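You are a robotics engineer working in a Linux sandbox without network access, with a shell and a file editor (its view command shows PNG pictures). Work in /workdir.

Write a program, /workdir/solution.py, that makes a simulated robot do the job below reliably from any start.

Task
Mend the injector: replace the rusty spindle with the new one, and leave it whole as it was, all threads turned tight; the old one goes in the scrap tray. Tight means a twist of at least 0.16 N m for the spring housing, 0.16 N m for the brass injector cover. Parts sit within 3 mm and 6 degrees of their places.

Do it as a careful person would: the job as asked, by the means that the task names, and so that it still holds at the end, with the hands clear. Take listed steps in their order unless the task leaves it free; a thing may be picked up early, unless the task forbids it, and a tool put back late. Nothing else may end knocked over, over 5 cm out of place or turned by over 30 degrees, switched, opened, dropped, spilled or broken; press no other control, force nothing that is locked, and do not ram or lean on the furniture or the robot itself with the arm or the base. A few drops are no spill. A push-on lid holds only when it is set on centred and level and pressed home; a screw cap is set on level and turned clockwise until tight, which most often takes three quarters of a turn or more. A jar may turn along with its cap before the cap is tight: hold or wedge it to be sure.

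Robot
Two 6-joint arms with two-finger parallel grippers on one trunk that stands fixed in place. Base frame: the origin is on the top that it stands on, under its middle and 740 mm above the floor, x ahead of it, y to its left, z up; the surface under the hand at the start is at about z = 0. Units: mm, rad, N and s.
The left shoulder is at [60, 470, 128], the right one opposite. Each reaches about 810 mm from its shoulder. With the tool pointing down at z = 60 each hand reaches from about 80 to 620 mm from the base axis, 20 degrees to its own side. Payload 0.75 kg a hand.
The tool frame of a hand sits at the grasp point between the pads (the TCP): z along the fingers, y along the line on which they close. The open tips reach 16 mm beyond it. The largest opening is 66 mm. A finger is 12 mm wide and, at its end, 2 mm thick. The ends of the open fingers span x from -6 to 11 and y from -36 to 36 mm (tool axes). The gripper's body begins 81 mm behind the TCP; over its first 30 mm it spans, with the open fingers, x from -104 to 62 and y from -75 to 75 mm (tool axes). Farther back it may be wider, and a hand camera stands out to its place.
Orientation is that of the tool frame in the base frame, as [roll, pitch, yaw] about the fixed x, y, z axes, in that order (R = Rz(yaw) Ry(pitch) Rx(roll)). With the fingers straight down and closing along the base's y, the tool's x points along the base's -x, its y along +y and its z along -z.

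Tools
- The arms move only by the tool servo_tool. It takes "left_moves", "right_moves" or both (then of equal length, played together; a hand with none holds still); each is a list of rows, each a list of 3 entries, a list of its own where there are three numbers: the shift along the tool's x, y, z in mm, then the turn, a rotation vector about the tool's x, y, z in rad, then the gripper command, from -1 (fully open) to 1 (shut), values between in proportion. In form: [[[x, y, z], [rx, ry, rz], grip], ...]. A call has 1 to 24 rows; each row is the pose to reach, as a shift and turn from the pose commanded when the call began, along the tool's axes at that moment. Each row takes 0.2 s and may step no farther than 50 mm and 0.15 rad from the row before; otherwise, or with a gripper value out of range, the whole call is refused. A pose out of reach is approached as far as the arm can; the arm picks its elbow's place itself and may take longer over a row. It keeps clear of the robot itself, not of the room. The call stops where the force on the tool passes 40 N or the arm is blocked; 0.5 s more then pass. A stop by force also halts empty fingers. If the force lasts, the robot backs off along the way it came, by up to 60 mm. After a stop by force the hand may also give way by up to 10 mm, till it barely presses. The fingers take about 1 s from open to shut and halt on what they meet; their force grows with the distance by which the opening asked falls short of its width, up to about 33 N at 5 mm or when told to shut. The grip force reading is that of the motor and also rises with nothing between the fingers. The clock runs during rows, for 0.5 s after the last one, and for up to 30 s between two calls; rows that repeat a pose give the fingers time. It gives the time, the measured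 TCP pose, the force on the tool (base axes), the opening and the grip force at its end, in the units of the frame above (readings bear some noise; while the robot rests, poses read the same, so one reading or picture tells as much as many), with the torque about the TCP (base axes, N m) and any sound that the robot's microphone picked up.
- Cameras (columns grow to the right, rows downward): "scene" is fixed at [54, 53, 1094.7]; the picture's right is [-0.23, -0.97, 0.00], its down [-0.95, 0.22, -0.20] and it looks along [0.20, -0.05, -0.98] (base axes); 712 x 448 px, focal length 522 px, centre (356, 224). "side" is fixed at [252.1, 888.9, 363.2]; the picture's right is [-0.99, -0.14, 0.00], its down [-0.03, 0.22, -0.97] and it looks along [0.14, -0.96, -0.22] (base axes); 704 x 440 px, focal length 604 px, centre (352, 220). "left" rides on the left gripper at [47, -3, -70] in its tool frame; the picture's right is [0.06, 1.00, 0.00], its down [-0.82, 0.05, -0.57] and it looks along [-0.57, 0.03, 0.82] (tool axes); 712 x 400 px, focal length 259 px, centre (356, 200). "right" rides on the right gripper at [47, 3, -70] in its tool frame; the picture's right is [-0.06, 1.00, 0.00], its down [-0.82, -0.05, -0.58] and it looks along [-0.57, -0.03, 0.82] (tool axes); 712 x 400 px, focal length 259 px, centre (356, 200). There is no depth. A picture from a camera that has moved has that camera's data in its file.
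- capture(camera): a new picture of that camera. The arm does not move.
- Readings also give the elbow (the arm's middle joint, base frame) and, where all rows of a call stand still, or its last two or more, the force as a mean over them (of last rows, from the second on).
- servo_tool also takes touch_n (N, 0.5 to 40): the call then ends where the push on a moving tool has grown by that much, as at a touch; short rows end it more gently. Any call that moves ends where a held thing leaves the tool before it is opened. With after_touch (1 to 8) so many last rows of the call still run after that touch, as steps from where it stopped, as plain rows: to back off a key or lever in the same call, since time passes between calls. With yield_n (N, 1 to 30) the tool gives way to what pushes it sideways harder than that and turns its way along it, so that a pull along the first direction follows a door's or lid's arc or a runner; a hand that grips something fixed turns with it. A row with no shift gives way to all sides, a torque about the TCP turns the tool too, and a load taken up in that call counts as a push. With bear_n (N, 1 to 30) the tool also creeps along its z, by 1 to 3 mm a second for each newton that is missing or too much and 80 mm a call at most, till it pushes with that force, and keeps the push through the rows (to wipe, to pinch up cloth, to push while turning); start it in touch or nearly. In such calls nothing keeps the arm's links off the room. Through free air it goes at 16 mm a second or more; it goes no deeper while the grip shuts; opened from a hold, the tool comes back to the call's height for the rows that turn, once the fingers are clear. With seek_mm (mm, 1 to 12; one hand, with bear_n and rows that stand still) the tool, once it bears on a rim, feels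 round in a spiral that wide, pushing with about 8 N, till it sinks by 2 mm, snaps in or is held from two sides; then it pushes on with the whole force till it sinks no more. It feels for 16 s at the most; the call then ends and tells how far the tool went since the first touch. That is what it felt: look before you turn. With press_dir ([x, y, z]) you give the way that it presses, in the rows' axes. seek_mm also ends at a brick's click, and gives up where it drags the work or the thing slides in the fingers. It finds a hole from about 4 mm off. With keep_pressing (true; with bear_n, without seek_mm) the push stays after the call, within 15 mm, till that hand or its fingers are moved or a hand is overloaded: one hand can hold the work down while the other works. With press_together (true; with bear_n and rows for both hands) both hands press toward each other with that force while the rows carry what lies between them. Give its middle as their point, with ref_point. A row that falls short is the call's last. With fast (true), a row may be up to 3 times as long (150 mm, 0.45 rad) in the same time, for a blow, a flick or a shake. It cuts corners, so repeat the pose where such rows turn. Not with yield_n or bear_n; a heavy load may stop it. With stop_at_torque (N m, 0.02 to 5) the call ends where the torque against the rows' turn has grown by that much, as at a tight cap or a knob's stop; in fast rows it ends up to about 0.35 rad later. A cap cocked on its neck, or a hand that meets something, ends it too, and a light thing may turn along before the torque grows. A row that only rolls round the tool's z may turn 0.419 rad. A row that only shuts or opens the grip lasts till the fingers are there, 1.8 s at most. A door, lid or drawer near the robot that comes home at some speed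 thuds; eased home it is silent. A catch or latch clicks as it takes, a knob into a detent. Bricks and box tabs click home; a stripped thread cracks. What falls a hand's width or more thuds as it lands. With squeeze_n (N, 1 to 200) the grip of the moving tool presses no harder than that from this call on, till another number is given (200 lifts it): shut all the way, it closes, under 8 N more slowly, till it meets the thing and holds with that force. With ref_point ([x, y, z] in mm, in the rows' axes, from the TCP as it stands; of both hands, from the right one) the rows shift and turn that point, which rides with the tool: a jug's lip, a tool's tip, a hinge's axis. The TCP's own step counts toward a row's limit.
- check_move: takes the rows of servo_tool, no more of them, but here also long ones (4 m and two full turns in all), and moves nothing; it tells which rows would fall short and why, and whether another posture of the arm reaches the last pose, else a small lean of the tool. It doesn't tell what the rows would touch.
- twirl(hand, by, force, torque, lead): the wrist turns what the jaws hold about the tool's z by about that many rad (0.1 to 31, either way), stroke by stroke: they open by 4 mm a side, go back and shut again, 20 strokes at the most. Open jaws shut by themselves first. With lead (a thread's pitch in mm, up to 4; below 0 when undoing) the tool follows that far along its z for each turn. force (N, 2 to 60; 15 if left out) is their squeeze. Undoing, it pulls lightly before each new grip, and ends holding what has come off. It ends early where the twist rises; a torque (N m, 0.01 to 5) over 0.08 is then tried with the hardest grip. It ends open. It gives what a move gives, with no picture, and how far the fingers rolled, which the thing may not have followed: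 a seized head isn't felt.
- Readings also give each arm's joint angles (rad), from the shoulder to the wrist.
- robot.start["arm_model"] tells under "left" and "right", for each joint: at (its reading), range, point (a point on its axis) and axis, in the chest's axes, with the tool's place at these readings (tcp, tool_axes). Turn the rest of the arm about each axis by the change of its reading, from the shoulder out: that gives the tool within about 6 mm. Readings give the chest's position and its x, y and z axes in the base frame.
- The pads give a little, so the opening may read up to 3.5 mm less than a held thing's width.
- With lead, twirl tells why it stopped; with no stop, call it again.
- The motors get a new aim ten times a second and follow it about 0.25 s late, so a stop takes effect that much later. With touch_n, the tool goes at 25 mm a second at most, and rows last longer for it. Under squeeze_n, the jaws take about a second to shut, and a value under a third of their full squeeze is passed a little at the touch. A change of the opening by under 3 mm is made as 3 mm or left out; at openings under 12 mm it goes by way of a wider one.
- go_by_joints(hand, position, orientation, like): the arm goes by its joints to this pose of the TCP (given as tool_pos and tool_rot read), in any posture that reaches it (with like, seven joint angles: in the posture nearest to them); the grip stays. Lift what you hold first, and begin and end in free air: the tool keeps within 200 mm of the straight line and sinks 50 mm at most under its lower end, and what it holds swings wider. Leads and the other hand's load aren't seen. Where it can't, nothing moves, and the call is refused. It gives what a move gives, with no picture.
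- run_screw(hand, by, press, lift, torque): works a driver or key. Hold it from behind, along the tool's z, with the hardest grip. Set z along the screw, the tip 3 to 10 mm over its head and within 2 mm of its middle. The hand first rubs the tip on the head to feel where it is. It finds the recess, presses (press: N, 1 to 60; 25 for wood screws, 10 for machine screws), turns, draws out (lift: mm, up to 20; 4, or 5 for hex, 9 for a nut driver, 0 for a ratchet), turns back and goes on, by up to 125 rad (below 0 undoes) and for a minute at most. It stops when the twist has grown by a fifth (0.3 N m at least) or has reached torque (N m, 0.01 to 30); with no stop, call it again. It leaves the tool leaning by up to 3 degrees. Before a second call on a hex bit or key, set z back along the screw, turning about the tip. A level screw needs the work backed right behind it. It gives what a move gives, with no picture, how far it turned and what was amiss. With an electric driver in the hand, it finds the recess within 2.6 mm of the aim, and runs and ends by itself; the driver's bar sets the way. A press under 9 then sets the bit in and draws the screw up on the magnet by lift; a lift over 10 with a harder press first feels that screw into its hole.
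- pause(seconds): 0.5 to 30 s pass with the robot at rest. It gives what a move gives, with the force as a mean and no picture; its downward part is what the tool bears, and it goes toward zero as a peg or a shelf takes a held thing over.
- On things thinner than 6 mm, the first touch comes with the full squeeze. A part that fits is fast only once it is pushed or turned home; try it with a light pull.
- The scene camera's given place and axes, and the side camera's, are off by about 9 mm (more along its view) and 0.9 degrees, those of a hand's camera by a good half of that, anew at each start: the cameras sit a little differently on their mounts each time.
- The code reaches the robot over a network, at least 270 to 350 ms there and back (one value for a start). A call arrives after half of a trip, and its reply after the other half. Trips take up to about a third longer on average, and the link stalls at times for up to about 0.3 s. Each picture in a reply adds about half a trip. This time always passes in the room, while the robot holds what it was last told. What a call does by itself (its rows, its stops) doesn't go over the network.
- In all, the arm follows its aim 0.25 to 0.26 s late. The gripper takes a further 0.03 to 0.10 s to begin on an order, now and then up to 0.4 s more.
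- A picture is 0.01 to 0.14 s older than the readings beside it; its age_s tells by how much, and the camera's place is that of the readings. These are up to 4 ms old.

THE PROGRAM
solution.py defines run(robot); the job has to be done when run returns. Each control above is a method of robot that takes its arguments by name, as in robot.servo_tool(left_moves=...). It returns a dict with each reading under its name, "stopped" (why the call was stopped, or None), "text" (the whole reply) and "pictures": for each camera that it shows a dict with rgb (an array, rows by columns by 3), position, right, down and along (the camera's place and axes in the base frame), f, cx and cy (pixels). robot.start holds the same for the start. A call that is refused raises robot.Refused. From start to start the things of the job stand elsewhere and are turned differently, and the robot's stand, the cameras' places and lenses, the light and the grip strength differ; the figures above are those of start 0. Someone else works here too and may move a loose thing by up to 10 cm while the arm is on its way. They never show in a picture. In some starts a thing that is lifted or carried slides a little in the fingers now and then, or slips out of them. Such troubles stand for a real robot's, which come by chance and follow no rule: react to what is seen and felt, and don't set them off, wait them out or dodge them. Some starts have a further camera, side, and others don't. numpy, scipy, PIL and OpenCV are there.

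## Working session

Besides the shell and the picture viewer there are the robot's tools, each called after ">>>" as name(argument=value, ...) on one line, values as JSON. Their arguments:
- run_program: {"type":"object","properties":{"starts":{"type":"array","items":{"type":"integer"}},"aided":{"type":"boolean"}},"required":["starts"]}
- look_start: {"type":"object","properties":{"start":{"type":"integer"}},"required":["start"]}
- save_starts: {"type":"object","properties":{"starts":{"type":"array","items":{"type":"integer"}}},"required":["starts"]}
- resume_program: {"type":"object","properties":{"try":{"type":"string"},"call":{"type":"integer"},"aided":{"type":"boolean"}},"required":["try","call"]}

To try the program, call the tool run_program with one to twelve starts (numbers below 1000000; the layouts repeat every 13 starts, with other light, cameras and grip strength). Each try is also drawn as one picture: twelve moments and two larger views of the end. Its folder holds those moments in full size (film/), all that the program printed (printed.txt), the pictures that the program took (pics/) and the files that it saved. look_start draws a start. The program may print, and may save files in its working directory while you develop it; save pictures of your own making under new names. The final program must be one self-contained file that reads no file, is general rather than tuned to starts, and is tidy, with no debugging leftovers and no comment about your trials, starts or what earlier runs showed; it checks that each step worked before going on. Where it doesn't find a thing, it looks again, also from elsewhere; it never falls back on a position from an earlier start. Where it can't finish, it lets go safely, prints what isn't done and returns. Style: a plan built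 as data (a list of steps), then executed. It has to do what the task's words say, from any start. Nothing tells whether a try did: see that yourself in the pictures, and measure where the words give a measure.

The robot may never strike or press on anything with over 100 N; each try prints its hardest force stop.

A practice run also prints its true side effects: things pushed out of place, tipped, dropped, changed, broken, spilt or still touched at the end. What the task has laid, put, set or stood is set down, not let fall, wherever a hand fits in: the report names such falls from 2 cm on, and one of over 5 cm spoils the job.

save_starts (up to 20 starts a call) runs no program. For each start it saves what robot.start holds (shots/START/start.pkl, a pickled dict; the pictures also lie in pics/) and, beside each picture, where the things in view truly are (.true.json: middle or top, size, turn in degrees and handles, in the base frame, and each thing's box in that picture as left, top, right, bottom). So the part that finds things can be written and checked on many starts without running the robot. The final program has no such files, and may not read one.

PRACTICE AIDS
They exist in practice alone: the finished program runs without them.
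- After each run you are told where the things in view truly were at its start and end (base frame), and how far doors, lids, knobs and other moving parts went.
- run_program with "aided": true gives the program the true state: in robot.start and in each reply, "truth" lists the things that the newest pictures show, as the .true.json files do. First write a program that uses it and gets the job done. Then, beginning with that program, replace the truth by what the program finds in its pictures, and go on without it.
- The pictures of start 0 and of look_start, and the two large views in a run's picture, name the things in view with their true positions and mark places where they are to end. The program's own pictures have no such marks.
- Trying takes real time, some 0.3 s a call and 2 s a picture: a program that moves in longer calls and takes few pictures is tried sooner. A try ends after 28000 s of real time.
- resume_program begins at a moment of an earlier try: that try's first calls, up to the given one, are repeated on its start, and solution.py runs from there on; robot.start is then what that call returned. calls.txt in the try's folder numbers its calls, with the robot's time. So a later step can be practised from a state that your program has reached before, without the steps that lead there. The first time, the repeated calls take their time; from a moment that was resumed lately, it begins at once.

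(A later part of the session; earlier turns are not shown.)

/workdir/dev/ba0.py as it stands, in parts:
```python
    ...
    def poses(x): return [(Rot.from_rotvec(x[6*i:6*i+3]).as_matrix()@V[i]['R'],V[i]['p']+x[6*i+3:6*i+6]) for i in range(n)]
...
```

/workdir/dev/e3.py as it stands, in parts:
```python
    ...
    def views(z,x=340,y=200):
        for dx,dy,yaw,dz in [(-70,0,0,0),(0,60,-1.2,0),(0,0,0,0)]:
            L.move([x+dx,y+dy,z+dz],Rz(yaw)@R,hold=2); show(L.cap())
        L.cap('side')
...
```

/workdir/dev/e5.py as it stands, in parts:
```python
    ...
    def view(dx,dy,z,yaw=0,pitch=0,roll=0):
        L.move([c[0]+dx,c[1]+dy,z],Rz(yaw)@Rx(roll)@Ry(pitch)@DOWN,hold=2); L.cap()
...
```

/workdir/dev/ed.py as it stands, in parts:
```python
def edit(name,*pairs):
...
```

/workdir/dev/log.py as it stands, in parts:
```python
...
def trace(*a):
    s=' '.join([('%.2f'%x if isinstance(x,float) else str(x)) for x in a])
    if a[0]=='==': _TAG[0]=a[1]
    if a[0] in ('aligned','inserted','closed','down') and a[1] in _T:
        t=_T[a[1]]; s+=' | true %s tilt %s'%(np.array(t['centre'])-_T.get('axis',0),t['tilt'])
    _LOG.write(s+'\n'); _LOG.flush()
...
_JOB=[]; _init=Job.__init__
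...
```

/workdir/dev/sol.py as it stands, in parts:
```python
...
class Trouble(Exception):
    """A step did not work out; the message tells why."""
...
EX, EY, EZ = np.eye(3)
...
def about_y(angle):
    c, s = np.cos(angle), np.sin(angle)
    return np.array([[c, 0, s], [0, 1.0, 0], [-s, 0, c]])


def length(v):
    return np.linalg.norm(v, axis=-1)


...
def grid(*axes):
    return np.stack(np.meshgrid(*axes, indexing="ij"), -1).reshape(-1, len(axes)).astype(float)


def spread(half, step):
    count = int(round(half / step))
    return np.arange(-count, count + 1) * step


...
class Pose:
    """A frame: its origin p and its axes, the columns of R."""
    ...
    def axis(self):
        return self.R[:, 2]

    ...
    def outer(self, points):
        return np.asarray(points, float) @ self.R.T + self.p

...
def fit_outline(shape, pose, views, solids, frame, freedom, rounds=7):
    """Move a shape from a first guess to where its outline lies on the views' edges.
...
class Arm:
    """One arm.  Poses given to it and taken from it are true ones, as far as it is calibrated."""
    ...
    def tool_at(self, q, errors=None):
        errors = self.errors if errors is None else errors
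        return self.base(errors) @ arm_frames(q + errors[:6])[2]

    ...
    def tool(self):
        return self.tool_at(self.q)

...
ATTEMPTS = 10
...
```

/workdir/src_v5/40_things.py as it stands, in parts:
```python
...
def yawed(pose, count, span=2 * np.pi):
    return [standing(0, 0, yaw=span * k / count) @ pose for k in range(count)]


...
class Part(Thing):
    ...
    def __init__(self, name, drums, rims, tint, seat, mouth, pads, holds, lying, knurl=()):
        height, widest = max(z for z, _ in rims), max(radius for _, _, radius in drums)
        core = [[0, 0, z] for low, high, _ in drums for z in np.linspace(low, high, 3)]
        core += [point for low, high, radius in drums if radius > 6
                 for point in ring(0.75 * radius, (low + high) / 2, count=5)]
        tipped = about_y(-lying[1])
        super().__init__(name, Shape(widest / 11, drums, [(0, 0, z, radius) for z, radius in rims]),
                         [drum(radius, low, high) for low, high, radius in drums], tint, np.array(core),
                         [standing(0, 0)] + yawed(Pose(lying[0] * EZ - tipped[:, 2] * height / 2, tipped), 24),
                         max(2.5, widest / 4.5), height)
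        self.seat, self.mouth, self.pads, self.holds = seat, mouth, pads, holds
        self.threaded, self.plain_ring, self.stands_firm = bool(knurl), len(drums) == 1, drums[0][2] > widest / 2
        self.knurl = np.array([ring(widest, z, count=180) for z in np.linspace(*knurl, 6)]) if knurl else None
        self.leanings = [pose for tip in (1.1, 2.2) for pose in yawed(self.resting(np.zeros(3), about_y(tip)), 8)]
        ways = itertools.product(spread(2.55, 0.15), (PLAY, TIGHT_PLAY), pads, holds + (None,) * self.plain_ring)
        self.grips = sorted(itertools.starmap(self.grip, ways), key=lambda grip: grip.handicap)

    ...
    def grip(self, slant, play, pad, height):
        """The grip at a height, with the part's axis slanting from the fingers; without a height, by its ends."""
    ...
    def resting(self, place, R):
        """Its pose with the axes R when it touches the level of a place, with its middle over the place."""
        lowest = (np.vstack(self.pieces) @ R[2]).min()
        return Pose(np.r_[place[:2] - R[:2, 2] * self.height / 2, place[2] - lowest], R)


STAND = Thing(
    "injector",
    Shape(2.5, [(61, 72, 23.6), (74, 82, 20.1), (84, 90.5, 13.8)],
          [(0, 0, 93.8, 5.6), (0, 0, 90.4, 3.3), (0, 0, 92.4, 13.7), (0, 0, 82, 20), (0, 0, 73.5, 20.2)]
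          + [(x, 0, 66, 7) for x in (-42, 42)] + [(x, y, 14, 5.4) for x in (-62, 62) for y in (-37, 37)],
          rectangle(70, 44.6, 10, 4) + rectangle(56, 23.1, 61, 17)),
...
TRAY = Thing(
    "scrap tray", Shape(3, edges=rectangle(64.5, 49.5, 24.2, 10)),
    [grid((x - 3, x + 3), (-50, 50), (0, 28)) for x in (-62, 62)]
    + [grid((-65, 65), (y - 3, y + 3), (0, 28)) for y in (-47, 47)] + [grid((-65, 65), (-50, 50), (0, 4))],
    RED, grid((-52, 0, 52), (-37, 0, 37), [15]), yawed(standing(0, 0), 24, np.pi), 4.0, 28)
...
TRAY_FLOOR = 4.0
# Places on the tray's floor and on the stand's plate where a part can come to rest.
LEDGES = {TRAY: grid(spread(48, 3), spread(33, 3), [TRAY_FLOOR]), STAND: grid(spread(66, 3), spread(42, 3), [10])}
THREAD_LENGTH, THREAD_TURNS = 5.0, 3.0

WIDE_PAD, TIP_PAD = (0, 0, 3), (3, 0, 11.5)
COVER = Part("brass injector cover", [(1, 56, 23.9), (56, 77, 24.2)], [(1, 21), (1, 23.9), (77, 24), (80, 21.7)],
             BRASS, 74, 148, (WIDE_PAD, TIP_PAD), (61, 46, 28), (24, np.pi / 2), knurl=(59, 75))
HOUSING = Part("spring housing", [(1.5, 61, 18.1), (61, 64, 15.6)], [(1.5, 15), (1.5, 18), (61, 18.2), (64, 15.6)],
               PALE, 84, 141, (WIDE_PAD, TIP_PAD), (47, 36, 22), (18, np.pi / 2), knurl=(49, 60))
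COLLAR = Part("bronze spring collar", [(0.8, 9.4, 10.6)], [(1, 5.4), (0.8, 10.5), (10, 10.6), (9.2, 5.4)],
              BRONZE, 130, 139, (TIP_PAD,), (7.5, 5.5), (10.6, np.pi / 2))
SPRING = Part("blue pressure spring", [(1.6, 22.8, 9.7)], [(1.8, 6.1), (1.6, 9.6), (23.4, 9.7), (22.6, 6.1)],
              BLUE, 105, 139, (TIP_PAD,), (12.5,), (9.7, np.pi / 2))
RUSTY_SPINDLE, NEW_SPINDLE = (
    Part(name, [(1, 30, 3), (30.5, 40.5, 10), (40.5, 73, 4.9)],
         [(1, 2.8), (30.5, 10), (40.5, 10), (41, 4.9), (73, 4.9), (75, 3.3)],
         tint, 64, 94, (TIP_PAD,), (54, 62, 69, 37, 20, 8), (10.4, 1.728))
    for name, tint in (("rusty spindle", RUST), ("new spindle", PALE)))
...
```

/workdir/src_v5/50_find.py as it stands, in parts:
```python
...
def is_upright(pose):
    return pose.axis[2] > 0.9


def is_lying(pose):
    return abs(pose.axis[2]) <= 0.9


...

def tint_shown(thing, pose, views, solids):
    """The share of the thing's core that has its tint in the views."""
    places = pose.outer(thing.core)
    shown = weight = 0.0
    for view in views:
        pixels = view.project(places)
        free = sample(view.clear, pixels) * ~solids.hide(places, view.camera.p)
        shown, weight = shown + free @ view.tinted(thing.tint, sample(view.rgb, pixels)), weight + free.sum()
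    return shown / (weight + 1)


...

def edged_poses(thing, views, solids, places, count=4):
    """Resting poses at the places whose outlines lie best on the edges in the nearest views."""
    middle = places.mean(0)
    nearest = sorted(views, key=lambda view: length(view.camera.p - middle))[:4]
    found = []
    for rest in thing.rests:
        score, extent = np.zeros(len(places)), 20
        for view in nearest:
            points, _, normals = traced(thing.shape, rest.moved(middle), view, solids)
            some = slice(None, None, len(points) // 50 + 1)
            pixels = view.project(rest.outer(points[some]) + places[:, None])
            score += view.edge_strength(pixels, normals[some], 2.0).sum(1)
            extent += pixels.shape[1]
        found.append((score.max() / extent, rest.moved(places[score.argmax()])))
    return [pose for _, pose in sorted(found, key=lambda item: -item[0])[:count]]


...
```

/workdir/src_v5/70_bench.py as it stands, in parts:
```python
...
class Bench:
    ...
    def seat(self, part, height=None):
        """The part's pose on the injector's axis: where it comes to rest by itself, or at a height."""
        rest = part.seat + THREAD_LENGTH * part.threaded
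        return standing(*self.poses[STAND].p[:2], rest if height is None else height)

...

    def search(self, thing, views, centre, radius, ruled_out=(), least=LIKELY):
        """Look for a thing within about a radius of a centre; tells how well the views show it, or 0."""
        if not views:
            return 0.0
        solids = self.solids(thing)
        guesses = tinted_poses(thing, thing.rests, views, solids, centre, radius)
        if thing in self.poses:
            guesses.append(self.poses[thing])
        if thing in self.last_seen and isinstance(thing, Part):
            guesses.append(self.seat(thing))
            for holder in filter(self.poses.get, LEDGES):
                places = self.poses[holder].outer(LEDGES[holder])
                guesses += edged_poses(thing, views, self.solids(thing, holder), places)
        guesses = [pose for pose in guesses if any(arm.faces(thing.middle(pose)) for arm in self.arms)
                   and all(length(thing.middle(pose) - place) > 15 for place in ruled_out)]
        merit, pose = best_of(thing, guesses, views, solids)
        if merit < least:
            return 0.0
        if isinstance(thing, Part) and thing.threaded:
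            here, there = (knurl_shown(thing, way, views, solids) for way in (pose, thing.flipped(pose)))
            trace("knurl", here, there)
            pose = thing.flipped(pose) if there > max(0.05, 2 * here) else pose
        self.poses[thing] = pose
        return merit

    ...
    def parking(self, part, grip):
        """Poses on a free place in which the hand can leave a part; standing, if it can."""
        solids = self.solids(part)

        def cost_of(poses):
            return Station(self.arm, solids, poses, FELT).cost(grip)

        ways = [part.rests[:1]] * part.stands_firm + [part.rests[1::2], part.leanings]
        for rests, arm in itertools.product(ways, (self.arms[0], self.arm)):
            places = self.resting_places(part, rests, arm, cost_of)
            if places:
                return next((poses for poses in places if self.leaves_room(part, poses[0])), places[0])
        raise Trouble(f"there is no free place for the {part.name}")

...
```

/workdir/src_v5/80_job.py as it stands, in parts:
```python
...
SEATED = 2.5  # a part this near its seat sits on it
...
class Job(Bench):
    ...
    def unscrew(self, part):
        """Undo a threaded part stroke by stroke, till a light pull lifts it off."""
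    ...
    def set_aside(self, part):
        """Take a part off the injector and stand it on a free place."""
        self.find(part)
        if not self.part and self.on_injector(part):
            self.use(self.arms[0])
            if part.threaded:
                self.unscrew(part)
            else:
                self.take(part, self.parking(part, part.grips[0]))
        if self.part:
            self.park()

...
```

```bash
cd /workdir/dev; cat > e_tmp.py <<'EOF'
from ed import edit
edit('40_things.py',
'''        self.leanings = [pose for tip in (1.1, 2.2) for pose in yawed(self.resting(np.zeros(3), about_y(tip)), 8)]
''','''        self.leanings = [pose for tip in (1.1, 2.1) for pose in yawed(self.resting(np.zeros(3), about_y(tip)), 24)]
        self.hangings = [pose for tip in (0.25, 0.5) for pose in yawed(Pose(mouth * EZ, about_y(tip)), 12)]
''',
('# Places on the tray','THREAD_LENGTH, THREAD'),'''# Where a fallen part can come to rest: on the tray's floor, on the stand's plate, and caught on the injector's axis.
IN_TRAY = grid(spread(54, 3), spread(39, 3), [TRAY_FLOOR])
ON_PLATE = grid(spread(66, 3), spread(42, 3), [10])
ON_AXIS = grid(spread(6, 2), spread(6, 2), np.arange(-30, 3, 2))
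''')
edit('50_find.py',
'return pose.axis[2] > 0.9\n','return pose.axis[2] > 0.995\n',
'return abs(pose.axis[2]) <= 0.9\n','return abs(pose.axis[2]) <= 0.995\n',
'''def edged_poses(thing, views, solids, places, count=4):
    """Resting poses at the places whose outlines lie best on the edges in the nearest views."""
    middle = places.mean(0)
    nearest = sorted(views, key=lambda view: length(view.camera.p - middle))[:4]
    found = []
    for rest in thing.rests:
''','''def edged_poses(thing, rests, views, solids, places, count=4):
    """Of the resting poses, moved to any of the places, those that lie best on the edges in the nearest views."""
    middle = places.mean(0)
    nearest = sorted(views, key=lambda view: length(view.camera.p - middle))[:4]
    found = []
    for rest in rests:
''',
'''def tint_shown(''','''def fit_askew(part, pose, views, solids):
    """Fit a part that leans or hangs in about the given pose."""
    freedom = (2, 2, 2, 0.12, 0.12, 0)
    return fit_outline(part.shape, pose, views, solids, Pose(part.middle(pose), pose.R), freedom)


def tint_shown(''')
edit('70_bench.py',
('''            guesses.append(self.seat(thing))''','''        guesses = [pose for pose in guesses if any'''),'''            guesses += self.fallen_poses(thing, views)
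''',
'''    def search(self, thing''','''    def fallen_poses(self, part, views):
        """Where the views suggest that a part has fallen into the tray or onto the injector."""
        guesses, solids = [self.seat(part)], self.solids(part)
        for holder, level, rests, askew in ((STAND, ON_PLATE, part.hangings, ON_AXIS),
                                            (TRAY, IN_TRAY, part.leanings, IN_TRAY)):
            if holder in self.poses:
                frame, others = self.poses[holder], self.solids(part, holder)
                guesses += edged_poses(part, part.rests, views, others, frame.outer(level))
                guesses += [fit_askew(part, pose, views, solids).pose
                            for pose in edged_poses(part, rests, views, others, frame.outer(askew))]
        return guesses

    def search(self, thing''',
'part.rests[1::2], part.leanings]','part.rests[1::2], part.leanings[::3]]')
edit('80_job.py',
'''            if part.threaded:
                self.unscrew(part)''','''            if part.threaded and self.poses[part].p[2] < self.seat(part).p[2] + SEATED:
                self.unscrew(part)''')
EOF
python3 e_tmp.py; ./build.sh log.py;  (python3 t35.py 024 027 > /tmp/new_a.txt &  python3 t35.py 037 033 029 030 023 > /tmp/new_b.txt; wait); cat /tmp/old_a.txt /tmp/old_b.txt > /tmp/o; cat /tmp/new_a.txt /tmp/new_b.txt > /tmp/n; paste -d'|' <(cut -c1-68 /tmp/o) <(cut -c33- /tmp/n)
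```

```text
024_start33   47 bronze spring  merit 0.53 err  97.7 tilt   88/180 t|merit 0.53 err  97.7 tilt   88/180 true [101. 102.   6.] d 130 5.0s FALSE
024_start33   85 new spindle    merit 0.57 err   1.5 tilt   98/ 99 t|merit 0.57 err   1.5 tilt   98/ 99 true [-66. 120.  10.] d 141 7.9s 
024_start34   30 brass injector merit 0.71 err   1.1 tilt   89/ 90 t|merit 0.71 err   1.1 tilt   89/ 90 true [87. 94. 24.] d 68 4.8s 
024_start34   98 blue pressure  merit 0.70 err   1.0 tilt   87/ 90 t|merit 0.70 err   1.0 tilt   87/ 90 true [  70. -120.   10.] d 124 4.1s 
024_start34  125 bronze spring  merit 0.76 err   0.6 tilt    0/  0 t|merit 0.76 err   0.6 tilt    0/  0 true [ 59. 160.   6.] d 2 4.9s 
024_start34  154 bronze spring  merit 0.82 err   0.8 tilt    0/  0 t|merit 0.82 err   0.8 tilt    0/  0 true [ 57. 157.   6.] d 17 3.2s 
024_start34  249 bronze spring  merit 0.42 err 348.0 tilt   87/  0 t|merit 0.42 err 348.0 tilt   87/  0 true [ 57. 157.   6.] d 400 6.0s FALSE
024_start35   80 new spindle    merit 0.70 err   0.6 tilt    0/  0 t|merit 0.70 err   0.6 tilt    0/  0 true [ -68. -118.   38.] d 1 7.3s 
024_start35  154 brass injector merit 0.72 err   0.8 tilt   89/ 90 t|merit 0.72 err   0.8 tilt   89/ 90 true [ -47. -137.   24.] d 150 6.2s 
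024_start36   30 brass injector merit 0.76 err   1.5 tilt   89/ 90 t|merit 0.76 err   1.5 tilt   89/ 90 true [ 184. -111.   24.] d 49 6.3s 
024_start36   52 bronze spring  merit 0.40 err  35.4 tilt   90/180 t|merit 0.60 err 234.2 tilt  119/180 true [206.   2.   6.] d 188 5.4s FALSE
024_start36  176 blue pressure  merit 0.65 err   2.9 tilt   91/ 90 t|merit 0.65 err   2.9 tilt   91/ 90 true [ 130. -144.   10.] d 153 4.8s 
024_start38   38 brass injector merit 0.25 err  64.2 tilt   89/ 90 t|merit 0.25 err  64.2 tilt   89/ 90 true [  20. -236.   23.] d 246 6.5s miss
024_start38  141 bronze spring  merit 0.36 err   8.8 tilt   92/180 t|merit 0.36 err   8.8 tilt   92/180 true [-195.   34.    6.] d 194 5.7s miss
024_start39   47 bronze spring  merit 0.59 err   2.1 tilt   90/ 90 t|merit 0.59 err   2.1 tilt   90/ 90 true [100. 143.  11.] d 6 4.6s 
024_start39   61 blue pressure  merit 0.71 err   0.8 tilt   92/ 90 t|merit 0.71 err   0.8 tilt   92/ 90 true [73. 67. 10.] d 76 4.8s 
024_start39   90 new spindle    merit 0.61 err   1.2 tilt  100/103 t|merit 0.61 err   1.2 tilt  100/103 true [-31. -80.  13.] d 21 7.8s 
024_start40  146 spring housing merit 0.57 err   4.2 tilt  180/180 t|merit 0.57 err   4.2 tilt  180/180 true [ -81. -110.   32.] d 136 5.7s 
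024_start41   30 brass injector merit 0.39 err 205.0 tilt   92/ 90 t|merit 0.39 err 205.0 tilt   92/ 90 true [191.  -5.  23.] d 176 6.5s FALSE
024_start41   82 blue pressure  merit 0.66 err   1.6 tilt   91/ 90 t|merit 0.66 err   1.6 tilt   91/ 90 true [174. -77.  10.] d 29 3.9s 
024_start41   99 rusty spindle  merit 0.70 err   3.1 tilt   98/ 98 t|merit 0.70 err   3.1 tilt   98/ 98 true [  72. -254.   14.] d 28 7.9s 
024_start41  113 new spindle    merit 0.59 err   1.2 tilt   99/ 99 t|merit 0.59 err   1.2 tilt   99/ 99 true [ 94. -52.  10.] d 104 7.5s 
024_start41  212 bronze spring  merit 0.36 err  46.6 tilt   88/  0 t|merit 0.36 err  46.6 tilt   88/  0 true [115. -85.   6.] d 42 4.6s miss
024_start41  223 bronze spring  merit 0.34 err  55.9 tilt   90/  0 t|merit 0.34 err  55.9 tilt   90/  0 true [115. -85.   6.] d 58 4.8s miss
024_start42   30 brass injector merit 0.65 err   6.0 tilt   90/ 90 t|merit 0.65 err   6.0 tilt   90/ 90 true [ 60. 135.  24.] d 89 5.4s 
024_start42   76 rusty spindle  merit 0.60 err   8.2 tilt  100/ 99 t|merit 0.60 err   8.2 tilt  100/ 99 true [  77. -203.   14.] d 41 7.1s FALSE
024_start42  103 blue pressure  merit 0.65 err   5.5 tilt   92/ 90 t|merit 0.65 err   5.5 tilt   92/ 90 true [153. -81.  10.] d 47 4.1s 
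027_start54   38 spring housing merit 0.65 err   2.7 tilt   89/ 90 t|merit 0.65 err   2.7 tilt   89/ 90 true [181. -81.  18.] d 61 5.2s 
027_start54  125 spring housing merit 0.63 err   1.3 tilt   90/ 90 t|merit 0.63 err   1.3 tilt   90/ 90 true [157.   7.  18.] d 65 5.9s 
027_start54  170 brass injector merit 0.79 err   3.0 tilt   90/ 90 t|merit 0.79 err   3.0 tilt   90/ 90 true [ 173. -150.   24.] d 203 6.0s 
027_start55   47 bronze spring  merit 0.61 err 144.6 tilt   89/ 90 t|merit 0.61 err 144.6 tilt   89/ 90 true [ 1. 57. 22.] d 9 4.5s FALSE
027_start55  103 blue pressure  merit 0.66 err   5.8 tilt   91/ 90 t|merit 0.66 err   5.8 tilt   91/ 90 true [131. 108.  10.] d 38 3.7s 
027_start57   80 new spindle    merit 0.28 err 198.3 tilt   98/  0 t|merit 0.28 err  23.7 tilt   23/  0 true [-11. -27. 100.] d 1 6.9s miss
027_start59   56 blue pressure  merit 0.71 err   1.7 tilt   89/ 90 t|merit 0.71 err   1.7 tilt   89/ 90 true [233. 203.  10.] d 103 3.6s 
027_start59   99 blue pressure  merit 0.76 err   2.4 tilt    0/180 t|merit 0.76 err   2.4 tilt    0/180 true [222. 208.  13.] d 47 2.2s 
027_start61   38 spring housing merit 0.40 err   6.7 tilt   89/ 96 t|merit 0.40 err   6.7 tilt   89/ 96 true [ 61. -33.  21.] d 169 4.7s 
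027_start61   65 bronze spring  merit 0.49 err 271.0 tilt   94/ 90 t|merit 0.46 err   4.0 tilt    0/ 90 true [126.   5.  10.] d 117 3.8s 
027_start61   92 rusty spindle  merit 0.37 err  13.8 tilt   99/115 t|merit 0.34 err  11.2 tilt  121/115 true [  59. -201.   24.] d 38 6.9s miss
027_start61  194 rusty spindle  merit 0.25 err 223.4 tilt    0/115 t|merit 0.31 err  35.4 tilt   67/115 true [  59. -201.   24.] d 209 7.2s miss
027_start62   68 rusty spindle  merit 0.69 err   2.2 tilt   99/ 99 t|merit 0.69 err   2.2 tilt   99/ 99 true [  92. -226.   14.] d 14 6.3s 
027_start62   96 blue pressure  merit 0.73 err   1.8 tilt   88/ 90 t|merit 0.73 err   1.8 tilt   88/ 90 true [107. -99.  10.] d 129 2.7s 
027_start62  157 spring housing merit 0.68 err   0.4 tilt    0/  0 t|merit 0.68 err   0.4 tilt    0/  0 true [  0.   0. 121.] d 8 4.2s 
027_start63   56 blue pressure  merit 0.14 err  34.4 tilt   91/180 t|merit 0.21 err 258.1 tilt   88/180 true [-6. 21. 25.] d 62 2.7s miss
027_start64   65 blue pressure  merit 0.66 err   2.1 tilt   88/ 90 t|merit 0.66 err   2.1 tilt   88/ 90 true [-163.   53.   10.] d 118 2.5s 
027_start64   94 new spindle    merit 0.58 err   1.0 tilt  100/ 99 t|merit 0.58 err   1.0 tilt  100/ 99 true [111.  87.  10.] d 80 4.6s 
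037_start84   39 brass injector merit 0.66 err   0.3 tilt    0/  0 t|merit 0.66 err   0.3 tilt    0/  0 true [  0.   0. 119.] d 3 6.8s 
037_start84   62 spring housing merit 0.68 err   0.3 tilt    0/  0 t|merit 0.68 err   0.3 tilt    0/  0 true [  0.   0. 121.] d 4 7.8s 
037_start84  178 brass injector merit 0.69 err   2.1 tilt    0/  0 t|merit 0.69 err   2.1 tilt    0/  0 true [ 96. 174.  40.] d 6 6.3s 
037_start90   39 brass injector merit 0.69 err   0.5 tilt    0/  0 t|merit 0.69 err   0.5 tilt    0/  0 true [  0.   0. 119.] d 3 7.3s 
037_start90   62 spring housing merit 0.65 err   0.2 tilt    0/  0 t|merit 0.65 err   0.2 tilt    0/  0 true [  0.   0. 121.] d 1 7.0s 
037_start90  120 new spindle    merit 0.32 err 162.7 tilt   98/ 99 t|merit 0.32 err 162.7 tilt   98/ 99 true [192.   4.  10.] d 192 7.6s miss
037_start90  162 blue pressure  merit 0.70 err   1.0 tilt    0/  0 t|merit 0.71 err   1.0 tilt    1/  0 true [  0.   0. 118.] d 1 4.8s 
037_start90  179 bronze spring  merit 0.73 err   1.6 tilt    0/  0 t|merit 0.73 err   1.6 tilt    0/  0 true [ 88. 169.   6.] d 2 3.8s 
037_start91   30 brass injector merit 0.68 err   0.4 tilt    0/  0 t|merit 0.68 err   0.4 tilt    0/  0 true [  0.   0. 119.] d 5 7.9s 
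037_start91   53 spring housing merit 0.30 err 168.1 tilt    0/ 31 t|merit 0.67 err   0.1 tilt   31/ 31 true [ -8.  11. 146.] d 10 7.6s 
037_start92   49 bronze spring  merit 0.75 err   4.3 tilt    0/  0 t|merit 0.75 err   4.3 tilt    0/  0 true [-98.  70.   6.] d 7 5.5s 
037_start92   72 rusty spindle  merit 0.72 err   0.6 tilt    0/  0 t|merit 0.73 err   0.6 tilt    0/  0 true [  0.   0. 102.] d 3 6.5s 
037_start92   87 rusty spindle  merit 0.29 err 212.6 tilt   99/ 99 t|merit 0.31 err  42.5 tilt   68/ 99 true [  28. -271.   10.] d 246 7.7s miss
037_start92  163 bronze spring  merit 0.76 err   3.8 tilt    0/  0 t|merit 0.76 err   3.8 tilt    0/  0 true [-83.  66.   6.] d 12 4.3s 
037_start92  211 brass injector merit 0.69 err   4.9 tilt    0/  0 t|merit 0.69 err   4.9 tilt    0/  0 true [  4. 150.  40.] d 8 5.1s 
037_start93   47 bronze spring  merit 0.41 err   5.9 tilt    0/ 25 t|merit 0.73 err   0.3 tilt   25/ 25 true [ -1.  -2. 139.] d 4 5.1s 
037_start93  130 blue pressure  merit 0.71 err   0.8 tilt    0/  0 t|merit 0.71 err   0.9 tilt    1/  0 true [  0.   1. 118.] d 4 4.6s 
037_start93  155 rusty spindle  merit 0.55 err   3.2 tilt  102/110 t|merit 0.36 err  35.7 tilt   97/110 true [ 125. -254.   21.] d 57 7.6s miss
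037_start93  229 brass injector merit 0.72 err   1.0 tilt    0/  0 t|merit 0.72 err   1.0 tilt    0/  0 true [129.  60.  40.] d 4 6.8s 
037_start94   66 rusty spindle  merit 0.29 err  57.0 tilt   99/112 t|merit 0.29 err  57.0 tilt   99/112 true [ 117. -272.   22.] d 105 6.5s miss
037_start94  464 blue pressure  merit 0.72 err   1.1 tilt    0/  0 t|merit 0.72 err   1.2 tilt    1/  0 true [  0.  -1. 118.] d 1 4.6s 
037_start94  481 bronze spring  merit 0.74 err   4.6 tilt    0/  0 t|merit 0.74 err   4.6 tilt    0/  0 true [-26. 134.   6.] d 20 4.9s 
037_start95   95 blue pressure  merit 0.82 err   0.2 tilt    0/  0 t|merit 0.82 err   0.2 tilt    0/  0 true [ 79. -65.  13.] d 2 3.8s 
037_start95  107 blue pressure  merit 0.82 err   0.9 tilt    0/  0 t|merit 0.82 err   0.9 tilt    0/  0 true [ 67. -27.  13.] d 42 3.8s 
037_start96   30 brass injector merit 0.66 err   0.3 tilt    0/  0 t|merit 0.66 err   0.3 tilt    0/  0 true [  0.   0. 119.] d 5 6.8s 
037_start96   62 bronze spring  merit 0.46 err 181.4 tilt   88/ 29 t|merit 0.67 err   0.3 tilt   28/ 29 true [  3.   0. 140.] d 5 4.6s 
037_start96  158 rusty spindle  merit 0.70 err   0.4 tilt    0/  0 t|merit 0.71 err   0.5 tilt    0/  0 true [  0.   0. 102.] d 1 7.1s 
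033_start84   38 brass injector merit 0.65 err   0.3 tilt    0/  0 t|merit 0.65 err   0.3 tilt    0/  0 true [  0.   0. 119.] d 4 7.7s 
033_start84   51 brass injector merit 0.65 err   0.4 tilt    0/  0 t|merit 0.65 err   0.4 tilt    0/  0 true [  0.   0. 119.] d 4 7.4s 
033_start85   90 blue pressure  merit 0.69 err   3.3 tilt    0/  0 t|merit 0.69 err   3.3 tilt    0/  0 true [275. 327.  13.] d 88 2.2s 
029_start67  140 brass injector merit 0.66 err   2.8 tilt   90/ 90 t|merit 0.66 err   2.8 tilt   90/ 90 true [ 22. 165.  24.] d 144 6.6s 
030_start79   79 new spindle    merit 0.58 err   3.5 tilt   99/ 99 t|merit 0.58 err   3.5 tilt   99/ 99 true [ -12. -116.   10.] d 56 6.9s 
030_start79  113 blue pressure  merit 0.75 err   3.2 tilt    0/  0 t|merit 0.75 err   3.2 tilt    0/  0 true [-65. 105.  13.] d 69 3.7s 
023_start25   80 new spindle    merit 0.45 err   1.3 tilt  100/ 99 t|merit 0.45 err   1.3 tilt  100/ 99 true [ 30. 121.  10.] d 207 6.5s 
023_start27  139 brass injector merit 0.59 err   6.9 tilt    0/  0 t|merit 0.59 err   6.9 tilt    0/  0 true [-23. 237.  40.] d 12 4.7s 
023_start31  103 bronze spring  merit 0.72 err   7.4 tilt    0/  0 t|merit 0.72 err   7.4 tilt    0/  0 true [ 175. -149.    6.] d 86 4.7s 
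023_start37  119 bronze spring  merit 0.77 err   0.6 tilt    0/  0 t|merit 0.77 err   0.6 tilt    0/  0 true [-127.   60.    6.] d 63 4.2s 
```

```bash
cd /workdir/dev; cat > e_tmp.py <<'EOF'
from ed import edit
edit('40_things.py',
'for tip in (1.1, 2.1) for pose in yawed(self.resting(np.zeros(3), about_y(tip)), 24)]','for tip in (1.1, 2.2) for pose in yawed(self.resting(np.zeros(3), about_y(tip)), 8)]',
('# Where a fallen part can','THREAD_LENGTH, THREAD'),'''# Places on the tray's floor and on the stand's plate where a part can come to rest.
LEDGES = {TRAY: grid(spread(48, 3), spread(33, 3), [TRAY_FLOOR]), STAND: grid(spread(66, 3), spread(42, 3), [10])}
# Places, seen from where a part starts to go on, at which it can hang askew on the injector.
SNAGS = grid(spread(6, 2), spread(6, 2), np.arange(-30, 3, 2))
''')
edit('50_find.py',
'"""Fit a part that leans or hangs in about the given pose."""','"""Fit a part that hangs in about the given pose."""')
edit('70_bench.py',
('''        guesses, solids = [self.seat(part)], self.solids(part)''','''    def search(self, thing'''),'''        guesses = [self.seat(part)]
        for holder in filter(self.poses.get, LEDGES):
            places = self.poses[holder].outer(LEDGES[holder])
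            guesses += edged_poses(part, part.rests, views, self.solids(part, holder), places)
        hanging = edged_poses(part, part.hangings, views, self.solids(part, STAND), self.poses[STAND].outer(SNAGS))
        return guesses + [fit_askew(part, pose, views, self.solids(part)).pose for pose in hanging]

''',
'part.leanings[::3]]','part.leanings]')
EOF
python3 e_tmp.py
cat > drop3.py <<'EOF'

# ---- forced drops in the first lift off the injector
_follow=Arm.follow; _DROP={}
def _fo(self,path,pace,free=True,**o):
    J=_JOB[0]
    if 'rng' not in _DROP: _DROP['rng']=np.random.default_rng(int(abs(self.robot.start['pictures']['scene']['position'][0])*1000)+int(self.robot.start['pictures']['scene']['rgb'].sum())+_SEED)
    rng=_DROP['rng']; key=_TAG[0]
    if J.part and self is J.arm and not _DROP.get('busy') and key.startswith(('unscrew','set the','draw')):
        if key not in _DROP: _DROP[key]=J.part.seat+rng.uniform(*{COVER:(60,85),HOUSING:(45,70),COLLAR:(15,50),SPRING:(30,60),RUSTY_SPINDLE:(28,55)}[J.part])
        feet=[(self.tool_at(q)@J.grip.hold).p[2] for q in path]
        if _DROP[key] and max(feet)>_DROP[key]:
            k=int(np.argmax(np.array(feet)>_DROP[key]))+1; _DROP['busy']=1; _DROP[key]=0
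            _follow(self,path[:k],pace,free)
            _DROP['busy']=0
            trace('   ~DROP',J.part.name,(self.tool@J.grip.hold).p)
            self.grip(J.grip.width+12); self.opening=0
            raise Trouble('forced drop')
    return _follow(self,path,pace,free,**o)
Arm.follow=_fo
_SEED=7; ATTEMPTS=6
PLAN=PLAN[:9]
EOF
./build.sh log.py drop3.py
```

```text
(no output)
```

>>> run_program(starts=[91,92,93,94,96,98,99,100,101], aided=true)

```text
start 91: the program ran to its end; ended at 1059 s after 473 calls; force stops 0; side effects: none; picture: runs/038_start91/film.png
truly, at the start (base frame, mm): new spindle middle [286.0, 129.0, 38.0], turned 158.0 degrees; brass injector cover middle [340.0, 200.0, 114.0], turned -90.0 degrees; scrap tray top [430.0, -20.0, 4.0], turned -90.0 degrees
truly, at the end (base frame, mm): new spindle middle [286.0, 129.0, 38.0], turned 158.0 degrees; blue pressure spring middle [382.0, 439.0, 13.0], turned -108.0 degrees; bronze spring collar middle [441.0, 348.0, 6.0], turned -105.0 degrees; spring housing middle [342.0, 350.0, 32.0], turned 27.0 degrees; brass injector cover middle [470.0, 249.0, 40.0], turned 35.0 degrees; rusty spindle middle [420.0, -7.0, 14.0], turned 147.0 degrees; scrap tray top [430.0, -20.0, 4.0], turned -90.0 degrees; steel wear strip middle [163.0, 680.0, 6.0], turned -102.0 degrees
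Trouble in the step 'unscrew the cover and set it aside': forced drop
Trouble in the step 'unscrew the spring housing and set it aside': forced drop
Trouble in the step 'set the collar aside': forced drop
Trouble in the step 'set the spring aside': forced drop
Trouble in the step 'draw the rusty spindle out': forced drop
The injector is mended.

start 92: the program ran to its end; ended at 1114 s after 490 calls; force stops 0; side effects: none; picture: runs/038_start92/film.png
truly, at the start (base frame, mm): new spindle middle [268.0, 126.0, 38.0], turned -62.0 degrees; brass injector cover middle [240.0, 200.0, 114.0], turned -90.0 degrees; scrap tray top [330.0, -20.0, 4.0], turned -90.0 degrees; leaflet middle [450.0, 304.0, 133.0], turned -76.0 degrees; steel wear strip middle [63.0, 680.0, 6.0], turned -102.0 degrees; wax tin middle [627.0, -411.0, 23.0], turned -83.0 degrees
truly, at the end (base frame, mm): new spindle middle [268.0, 126.0, 38.0], turned -62.0 degrees; blue pressure spring middle [176.0, 315.0, 13.0], turned -65.0 degrees; bronze spring collar middle [139.0, 276.0, 6.0], turned -150.0 degrees; spring housing middle [306.0, 313.0, 32.0], turned 51.0 degrees; brass injector cover middle [245.0, 350.0, 40.0], turned 56.0 degrees; rusty spindle middle [340.0, -20.0, 14.0], turned 176.0 degrees; scrap tray top [330.0, -20.0, 4.0], turned -90.0 degrees; leaflet middle [450.0, 304.0, 133.0], turned -76.0 degrees
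Trouble in the step 'unscrew the cover and set it aside': forced drop
Trouble in the step 'unscrew the spring housing and set it aside': forced drop
Trouble in the step 'set the collar aside': forced drop
Trouble in the step 'set the spring aside': forced drop
Trouble in the step 'draw the rusty spindle out': forced drop
The injector is mended.

start 93: the program ran to its end; ended at 962 s after 445 calls; force stops 0; side effects: none; picture: runs/038_start93/film.png
truly, at the start (base frame, mm): new spindle middle [109.0, 123.0, 38.0], turned 124.0 degrees; brass injector cover middle [140.0, 200.0, 114.0], turned -90.0 degrees; scrap tray top [230.0, -20.0, 4.0], turned -90.0 degrees; leaflet middle [436.0, 284.0, 133.0], turned -82.0 degrees; wax tin middle [527.0, -411.0, 23.0], turned -83.0 degrees; carton middle [540.0, -290.0, 45.0], turned -90.0 degrees
truly, at the end (base frame, mm): new spindle middle [109.0, 123.0, 38.0], turned 124.0 degrees; blue pressure spring middle [319.0, 100.0, 13.0], turned -133.0 degrees; bronze spring collar middle [242.0, 358.0, 6.0], turned -90.0 degrees; spring housing middle [269.0, 150.0, 32.0], turned 40.0 degrees; brass injector cover middle [268.0, 261.0, 40.0], turned 55.0 degrees; rusty spindle middle [241.0, -12.0, 14.0], turned 177.0 degrees; scrap tray top [230.0, -20.0, 4.0], turned -90.0 degrees; wax tin middle [527.0, -411.0, 23.0], turned -83.0 degrees; leaflet middle [436.0, 284.0, 133.0], turned -82.0 degrees; carton middle [540.0, -290.0, 45.0], turned -90.0 degrees
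Trouble in the step 'unscrew the cover and set it aside': forced drop
Trouble in the step 'unscrew the spring housing and set it aside': forced drop
Trouble in the step 'set the spring aside': forced drop
Trouble in the step 'draw the rusty spindle out': forced drop
The injector is mended.

start 94: the program ran to its end; ended at 1059 s after 481 calls; force stops 0; side effects: none; picture: runs/038_start94/film.png
truly, at the start (base frame, mm): new spindle middle [156.0, 72.0, 38.0], turned 33.0 degrees; brass injector cover middle [140.0, 150.0, 114.0], turned -90.0 degrees; scrap tray top [230.0, -70.0, 4.0], turned -90.0 degrees; leaflet middle [386.0, 277.0, 133.0], turned -105.0 degrees; wax tin middle [527.0, -461.0, 23.0], turned -83.0 degrees; carton middle [540.0, -340.0, 45.0], turned -90.0 degrees
truly, at the end (base frame, mm): new spindle middle [156.0, 72.0, 38.0], turned 33.0 degrees; blue pressure spring middle [250.0, 356.0, 13.0], turned -33.0 degrees; bronze spring collar middle [125.0, 278.0, 6.0], turned -98.0 degrees; spring housing middle [225.0, 233.0, 32.0], turned 44.0 degrees; brass injector cover middle [201.0, 302.0, 40.0], turned 79.0 degrees; rusty spindle middle [239.0, -65.0, 14.0], turned -172.0 degrees; scrap tray top [230.0, -70.0, 4.0], turned -90.0 degrees; leaflet middle [386.0, 277.0, 133.0], turned -105.0 degrees; wax tin middle [527.0, -461.0, 23.0], turned -83.0 degrees; carton middle [540.0, -340.0, 45.0], turned -90.0 degrees
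Trouble in the step 'unscrew the cover and set it aside': forced drop
Trouble in the step 'unscrew the spring housing and set it aside': forced drop
Trouble in the step 'set the collar aside': forced drop
Trouble in the step 'set the spring aside': forced drop
Trouble in the step 'draw the rusty spindle out': forced drop
The injector is mended.

start 96: the program ran to its end; ended at 1098 s after 498 calls; force stops 0; side effects: none; picture: runs/038_start96/film.png
truly, at the start (base frame, mm): new spindle middle [173.0, 71.0, 38.0], turned -168.0 degrees; brass injector cover middle [240.0, 200.0, 114.0], turned -90.0 degrees; scrap tray top [330.0, -20.0, 4.0], turned -90.0 degrees; leaflet middle [478.0, 310.0, 133.0], turned -77.0 degrees; spindle block middle [144.0, 61.0, 15.0], turned -68.0 degrees; wax tin middle [627.0, -411.0, 23.0], turned -83.0 degrees
truly, at the end (base frame, mm): new spindle middle [173.0, 71.0, 38.0], turned -168.0 degrees; blue pressure spring middle [324.0, 294.0, 13.0], turned -58.0 degrees; bronze spring collar middle [350.0, 114.0, 6.0], turned -125.0 degrees; spring housing middle [294.0, 340.0, 32.0], turned 58.0 degrees; brass injector cover middle [333.0, 176.0, 40.0], turned 53.0 degrees; rusty spindle middle [328.0, -12.0, 14.0], turned -153.0 degrees; scrap tray top [330.0, -20.0, 4.0], turned -90.0 degrees; leaflet middle [478.0, 310.0, 133.0], turned -77.0 degrees; wax tin middle [627.0, -411.0, 23.0], turned -83.0 degrees
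Trouble in the step 'unscrew the cover and set it aside': forced drop
Trouble in the step 'unscrew the spring housing and set it aside': forced drop
Trouble in the step 'set the collar aside': forced drop
Trouble in the step 'set the spring aside': forced drop
Trouble in the step 'draw the rusty spindle out': forced drop
The injector is mended.

start 98: the program ran to its end; ended at 1079 s after 481 calls; force stops 0; side effects: none; picture: runs/038_start98/film.png
truly, at the start (base frame, mm): new spindle middle [191.0, 186.0, 38.0], turned 100.0 degrees; brass injector cover middle [140.0, 200.0, 114.0], turned -90.0 degrees; scrap tray top [230.0, -20.0, 4.0], turned -90.0 degrees; leaflet middle [470.0, 165.0, 133.0], turned -87.0 degrees; wax tin middle [527.0, -411.0, 23.0], turned -83.0 degrees; carton middle [540.0, -290.0, 45.0], turned -90.0 degrees
truly, at the end (base frame, mm): new spindle middle [191.0, 186.0, 38.0], turned 100.0 degrees; blue pressure spring middle [342.0, 458.0, 13.0], turned -62.0 degrees; bronze spring collar middle [281.0, 379.0, 6.0], turned -31.0 degrees; spring housing middle [289.0, 130.0, 32.0], turned 38.0 degrees; brass injector cover middle [279.0, 271.0, 40.0], turned 53.0 degrees; rusty spindle middle [234.0, -15.0, 14.0], turned -177.0 degrees; scrap tray top [230.0, -20.0, 4.0], turned -90.0 degrees; wax tin middle [527.0, -411.0, 23.0], turned -83.0 degrees; carton middle [540.0, -290.0, 45.0], turned -90.0 degrees
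Trouble in the step 'unscrew the cover and set it aside': forced drop
Trouble in the step 'unscrew the spring housing and set it aside': forced drop
Trouble in the step 'set the collar aside': forced drop
Trouble in the step 'set the spring aside': forced drop
Trouble in the step 'draw the rusty spindle out': forced drop
The injector is mended.

start 99: the program ran to its end; ended at 1017 s after 456 calls; force stops 0; side effects: none; picture: runs/038_start99/film.png
truly, at the start (base frame, mm): new spindle middle [134.0, 44.0, 38.0], turned 53.0 degrees; brass injector cover middle [190.0, 200.0, 114.0], turned -90.0 degrees; scrap tray top [280.0, -20.0, 4.0], turned -90.0 degrees; leaflet middle [408.0, 287.0, 133.0], turned -95.0 degrees; wax tin middle [577.0, -411.0, 23.0], turned -83.0 degrees; carton middle [590.0, -290.0, 45.0], turned -90.0 degrees
truly, at the end (base frame, mm): new spindle middle [134.0, 44.0, 38.0], turned 53.0 degrees; blue pressure spring middle [330.0, 590.0, 13.0], turned -60.0 degrees; bronze spring collar middle [261.0, 90.0, 6.0], turned -108.0 degrees; spring housing middle [269.0, 291.0, 32.0], turned 58.0 degrees; brass injector cover middle [229.0, 351.0, 40.0], turned 49.0 degrees; rusty spindle middle [279.0, -15.0, 14.0], turned -179.0 degrees; scrap tray top [280.0, -20.0, 4.0], turned -90.0 degrees; leaflet middle [408.0, 287.0, 133.0], turned -95.0 degrees; wax tin middle [577.0, -411.0, 23.0], turned -83.0 degrees; carton middle [590.0, -290.0, 45.0], turned -90.0 degrees
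Trouble in the step 'unscrew the cover and set it aside': forced drop
Trouble in the step 'unscrew the spring housing and set it aside': forced drop
Trouble in the step 'set the spring aside': forced drop
Trouble in the step 'draw the rusty spindle out': forced drop
The injector is mended.

start 100: the program ran to its end; ended at 1815 s after 681 calls; force stops 0; side effects: none; picture: runs/038_start100/film.png
truly, at the start (base frame, mm): new spindle middle [134.0, 45.0, 38.0], turned -152.0 degrees; brass injector cover middle [240.0, 200.0, 114.0], turned -90.0 degrees; scrap tray top [330.0, -20.0, 4.0], turned -90.0 degrees; leaflet middle [454.0, 294.0, 133.0], turned -79.0 degrees; wax tin middle [627.0, -411.0, 23.0], turned -83.0 degrees
truly, at the end (base frame, mm): new spindle middle [134.0, 45.0, 38.0], turned -152.0 degrees; spring housing middle [243.0, 203.0, 127.0], turned 26.0 degrees; brass injector cover middle [339.0, 141.0, 40.0], turned 32.0 degrees; scrap tray top [330.0, -20.0, 4.0], turned -90.0 degrees; leaflet middle [454.0, 294.0, 133.0], turned -79.0 degrees
Trouble in the step 'unscrew the cover and set it aside': forced drop
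Trouble in the step 'unscrew the spring housing and set it aside': forced drop
Trouble in the step 'unscrew the spring housing and set it aside': the spring housing is nowhere to be seen
Trouble in the step 'unscrew the spring housing and set it aside': the spring housing is nowhere to be seen
Trouble in the step 'unscrew the spring housing and set it aside': the spring housing is nowhere to be seen
Trouble in the step 'unscrew the spring housing and set it aside': the spring housing is nowhere to be seen
Trouble in the step 'unscrew the spring housing and set it aside': the spring housing is nowhere to be seen
Not done: unscrew the spring housing and set it aside; set the collar aside; set the spring aside; draw the rusty spindle out; lay the rusty spindle in the scrap tray

start 101: the program ran to its end; ended at 1063 s after 489 calls; force stops 0; side effects: none; picture: runs/038_start101/film.png
truly, at the start (base frame, mm): new spindle middle [184.0, 276.0, 38.0], turned 72.0 degrees; brass injector cover middle [190.0, 200.0, 114.0], turned -90.0 degrees; scrap tray top [280.0, -20.0, 4.0], turned -90.0 degrees; wax tin middle [577.0, -411.0, 23.0], turned -83.0 degrees; leaflet middle [531.0, 187.0, 133.0], turned -83.0 degrees; carton middle [590.0, -290.0, 45.0], turned -90.0 degrees
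truly, at the end (base frame, mm): new spindle middle [184.0, 276.0, 38.0], turned 72.0 degrees; blue pressure spring middle [292.0, 89.0, 13.0], turned -97.0 degrees; bronze spring collar middle [329.0, 340.0, 6.0], turned -2.0 degrees; spring housing middle [338.0, 241.0, 32.0], turned 50.0 degrees; brass injector cover middle [349.0, 131.0, 40.0], turned 40.0 degrees; rusty spindle middle [280.0, -15.0, 14.0], turned -163.0 degrees; scrap tray top [280.0, -20.0, 4.0], turned -90.0 degrees; wax tin middle [577.0, -411.0, 23.0], turned -83.0 degrees; carton middle [590.0, -290.0, 45.0], turned -90.0 degrees
Trouble in the step 'unscrew the cover and set it aside': forced drop
Trouble in the step 'unscrew the spring housing and set it aside': forced drop
Trouble in the step 'set the collar aside': forced drop
Trouble in the step 'set the spring aside': forced drop
Trouble in the step 'draw the rusty spindle out': forced drop
The injector is mended.
```

```bash
cd /workdir; ls; ls src dev; wc -l src/*; cat dev/build.sh; ls runs | tail -20
```

```text
dev
m0.png
m1.png
m2.png
pics
runs
shots
solution.py
src
src_v0
src_v1
src_v2
src_v3
src_v4
src_v5
start0
t1.py
t2.py
dev:
O9_0.pkl
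O9_12.pkl
O9_13.pkl
O9_6.pkl
V3.pkl
V9_0.pkl
V9_12.pkl
V9_13.pkl
V9_6.pkl
an1.py
an2.py
ba0.py
ba1.py
build.sh
drop.py
drop2.py
drop3.py
e1.py
e2.py
e3.py
e4.py
e5.py
e_tmp.py
ed.py
fitk.py
fitk2.py
k0.py
kin.py
lib0.py
log.py
mont.py
ov.py
ov2.py
probe2.pkl
probe3.py
shapes0.py
show.py
slips.py
sol.py
sum.sh
t0.py
t1.py
t10.py
t11.py
t12.py
t13.py
t14.py
t15.py
t16.py
t17.py
t2.py
t20.py
t21.py
t22.py
t23.py
t24.py
t25.py
t26.py
t27.py
t28.py
t29.py
t3.py
t30.py
t31.py
t32.py
t33.py
t34.py
t35.py
t4.py
t5.py
t6.py
t7.py
t8.py
t9.py
x1.py
x2.py
x3.py
x4.py
x5.py
xh.py

src:
05_dbg.txt
10_base.py
20_view.py
25_fit.py
30_arm.py
40_things.py
50_find.py
60_space.py
70_bench.py
80_job.py
    5 src/05_dbg.txt
  141 src/10_base.py
  159 src/20_view.py
  120 src/25_fit.py
  241 src/30_arm.py
  154 src/40_things.py
  149 src/50_find.py
  163 src/60_space.py
  485 src/70_bench.py
  320 src/80_job.py
 1937 total
#!/bin/bash
# usage: build.sh [dev files]
cd /workdir/src
{ cat 10_base.py 05_dbg.txt; for f in [2-9]*.py; do cat $f; done; } > /workdir/dev/sol.py
{ cat /workdir/dev/sol.py; for f in "$@"; do cat /workdir/dev/$f; done; } > /workdir/solution.py
python3 -c "import ast;ast.parse(open('/workdir/solution.py').read())"
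035_start84
036_start84
037_start84
037_start89
037_start90
037_start91
037_start92
037_start93
037_start94
037_start95
037_start96
038_start100
038_start101
038_start91
038_start92
038_start93
038_start94
038_start96
038_start98
038_start99
```

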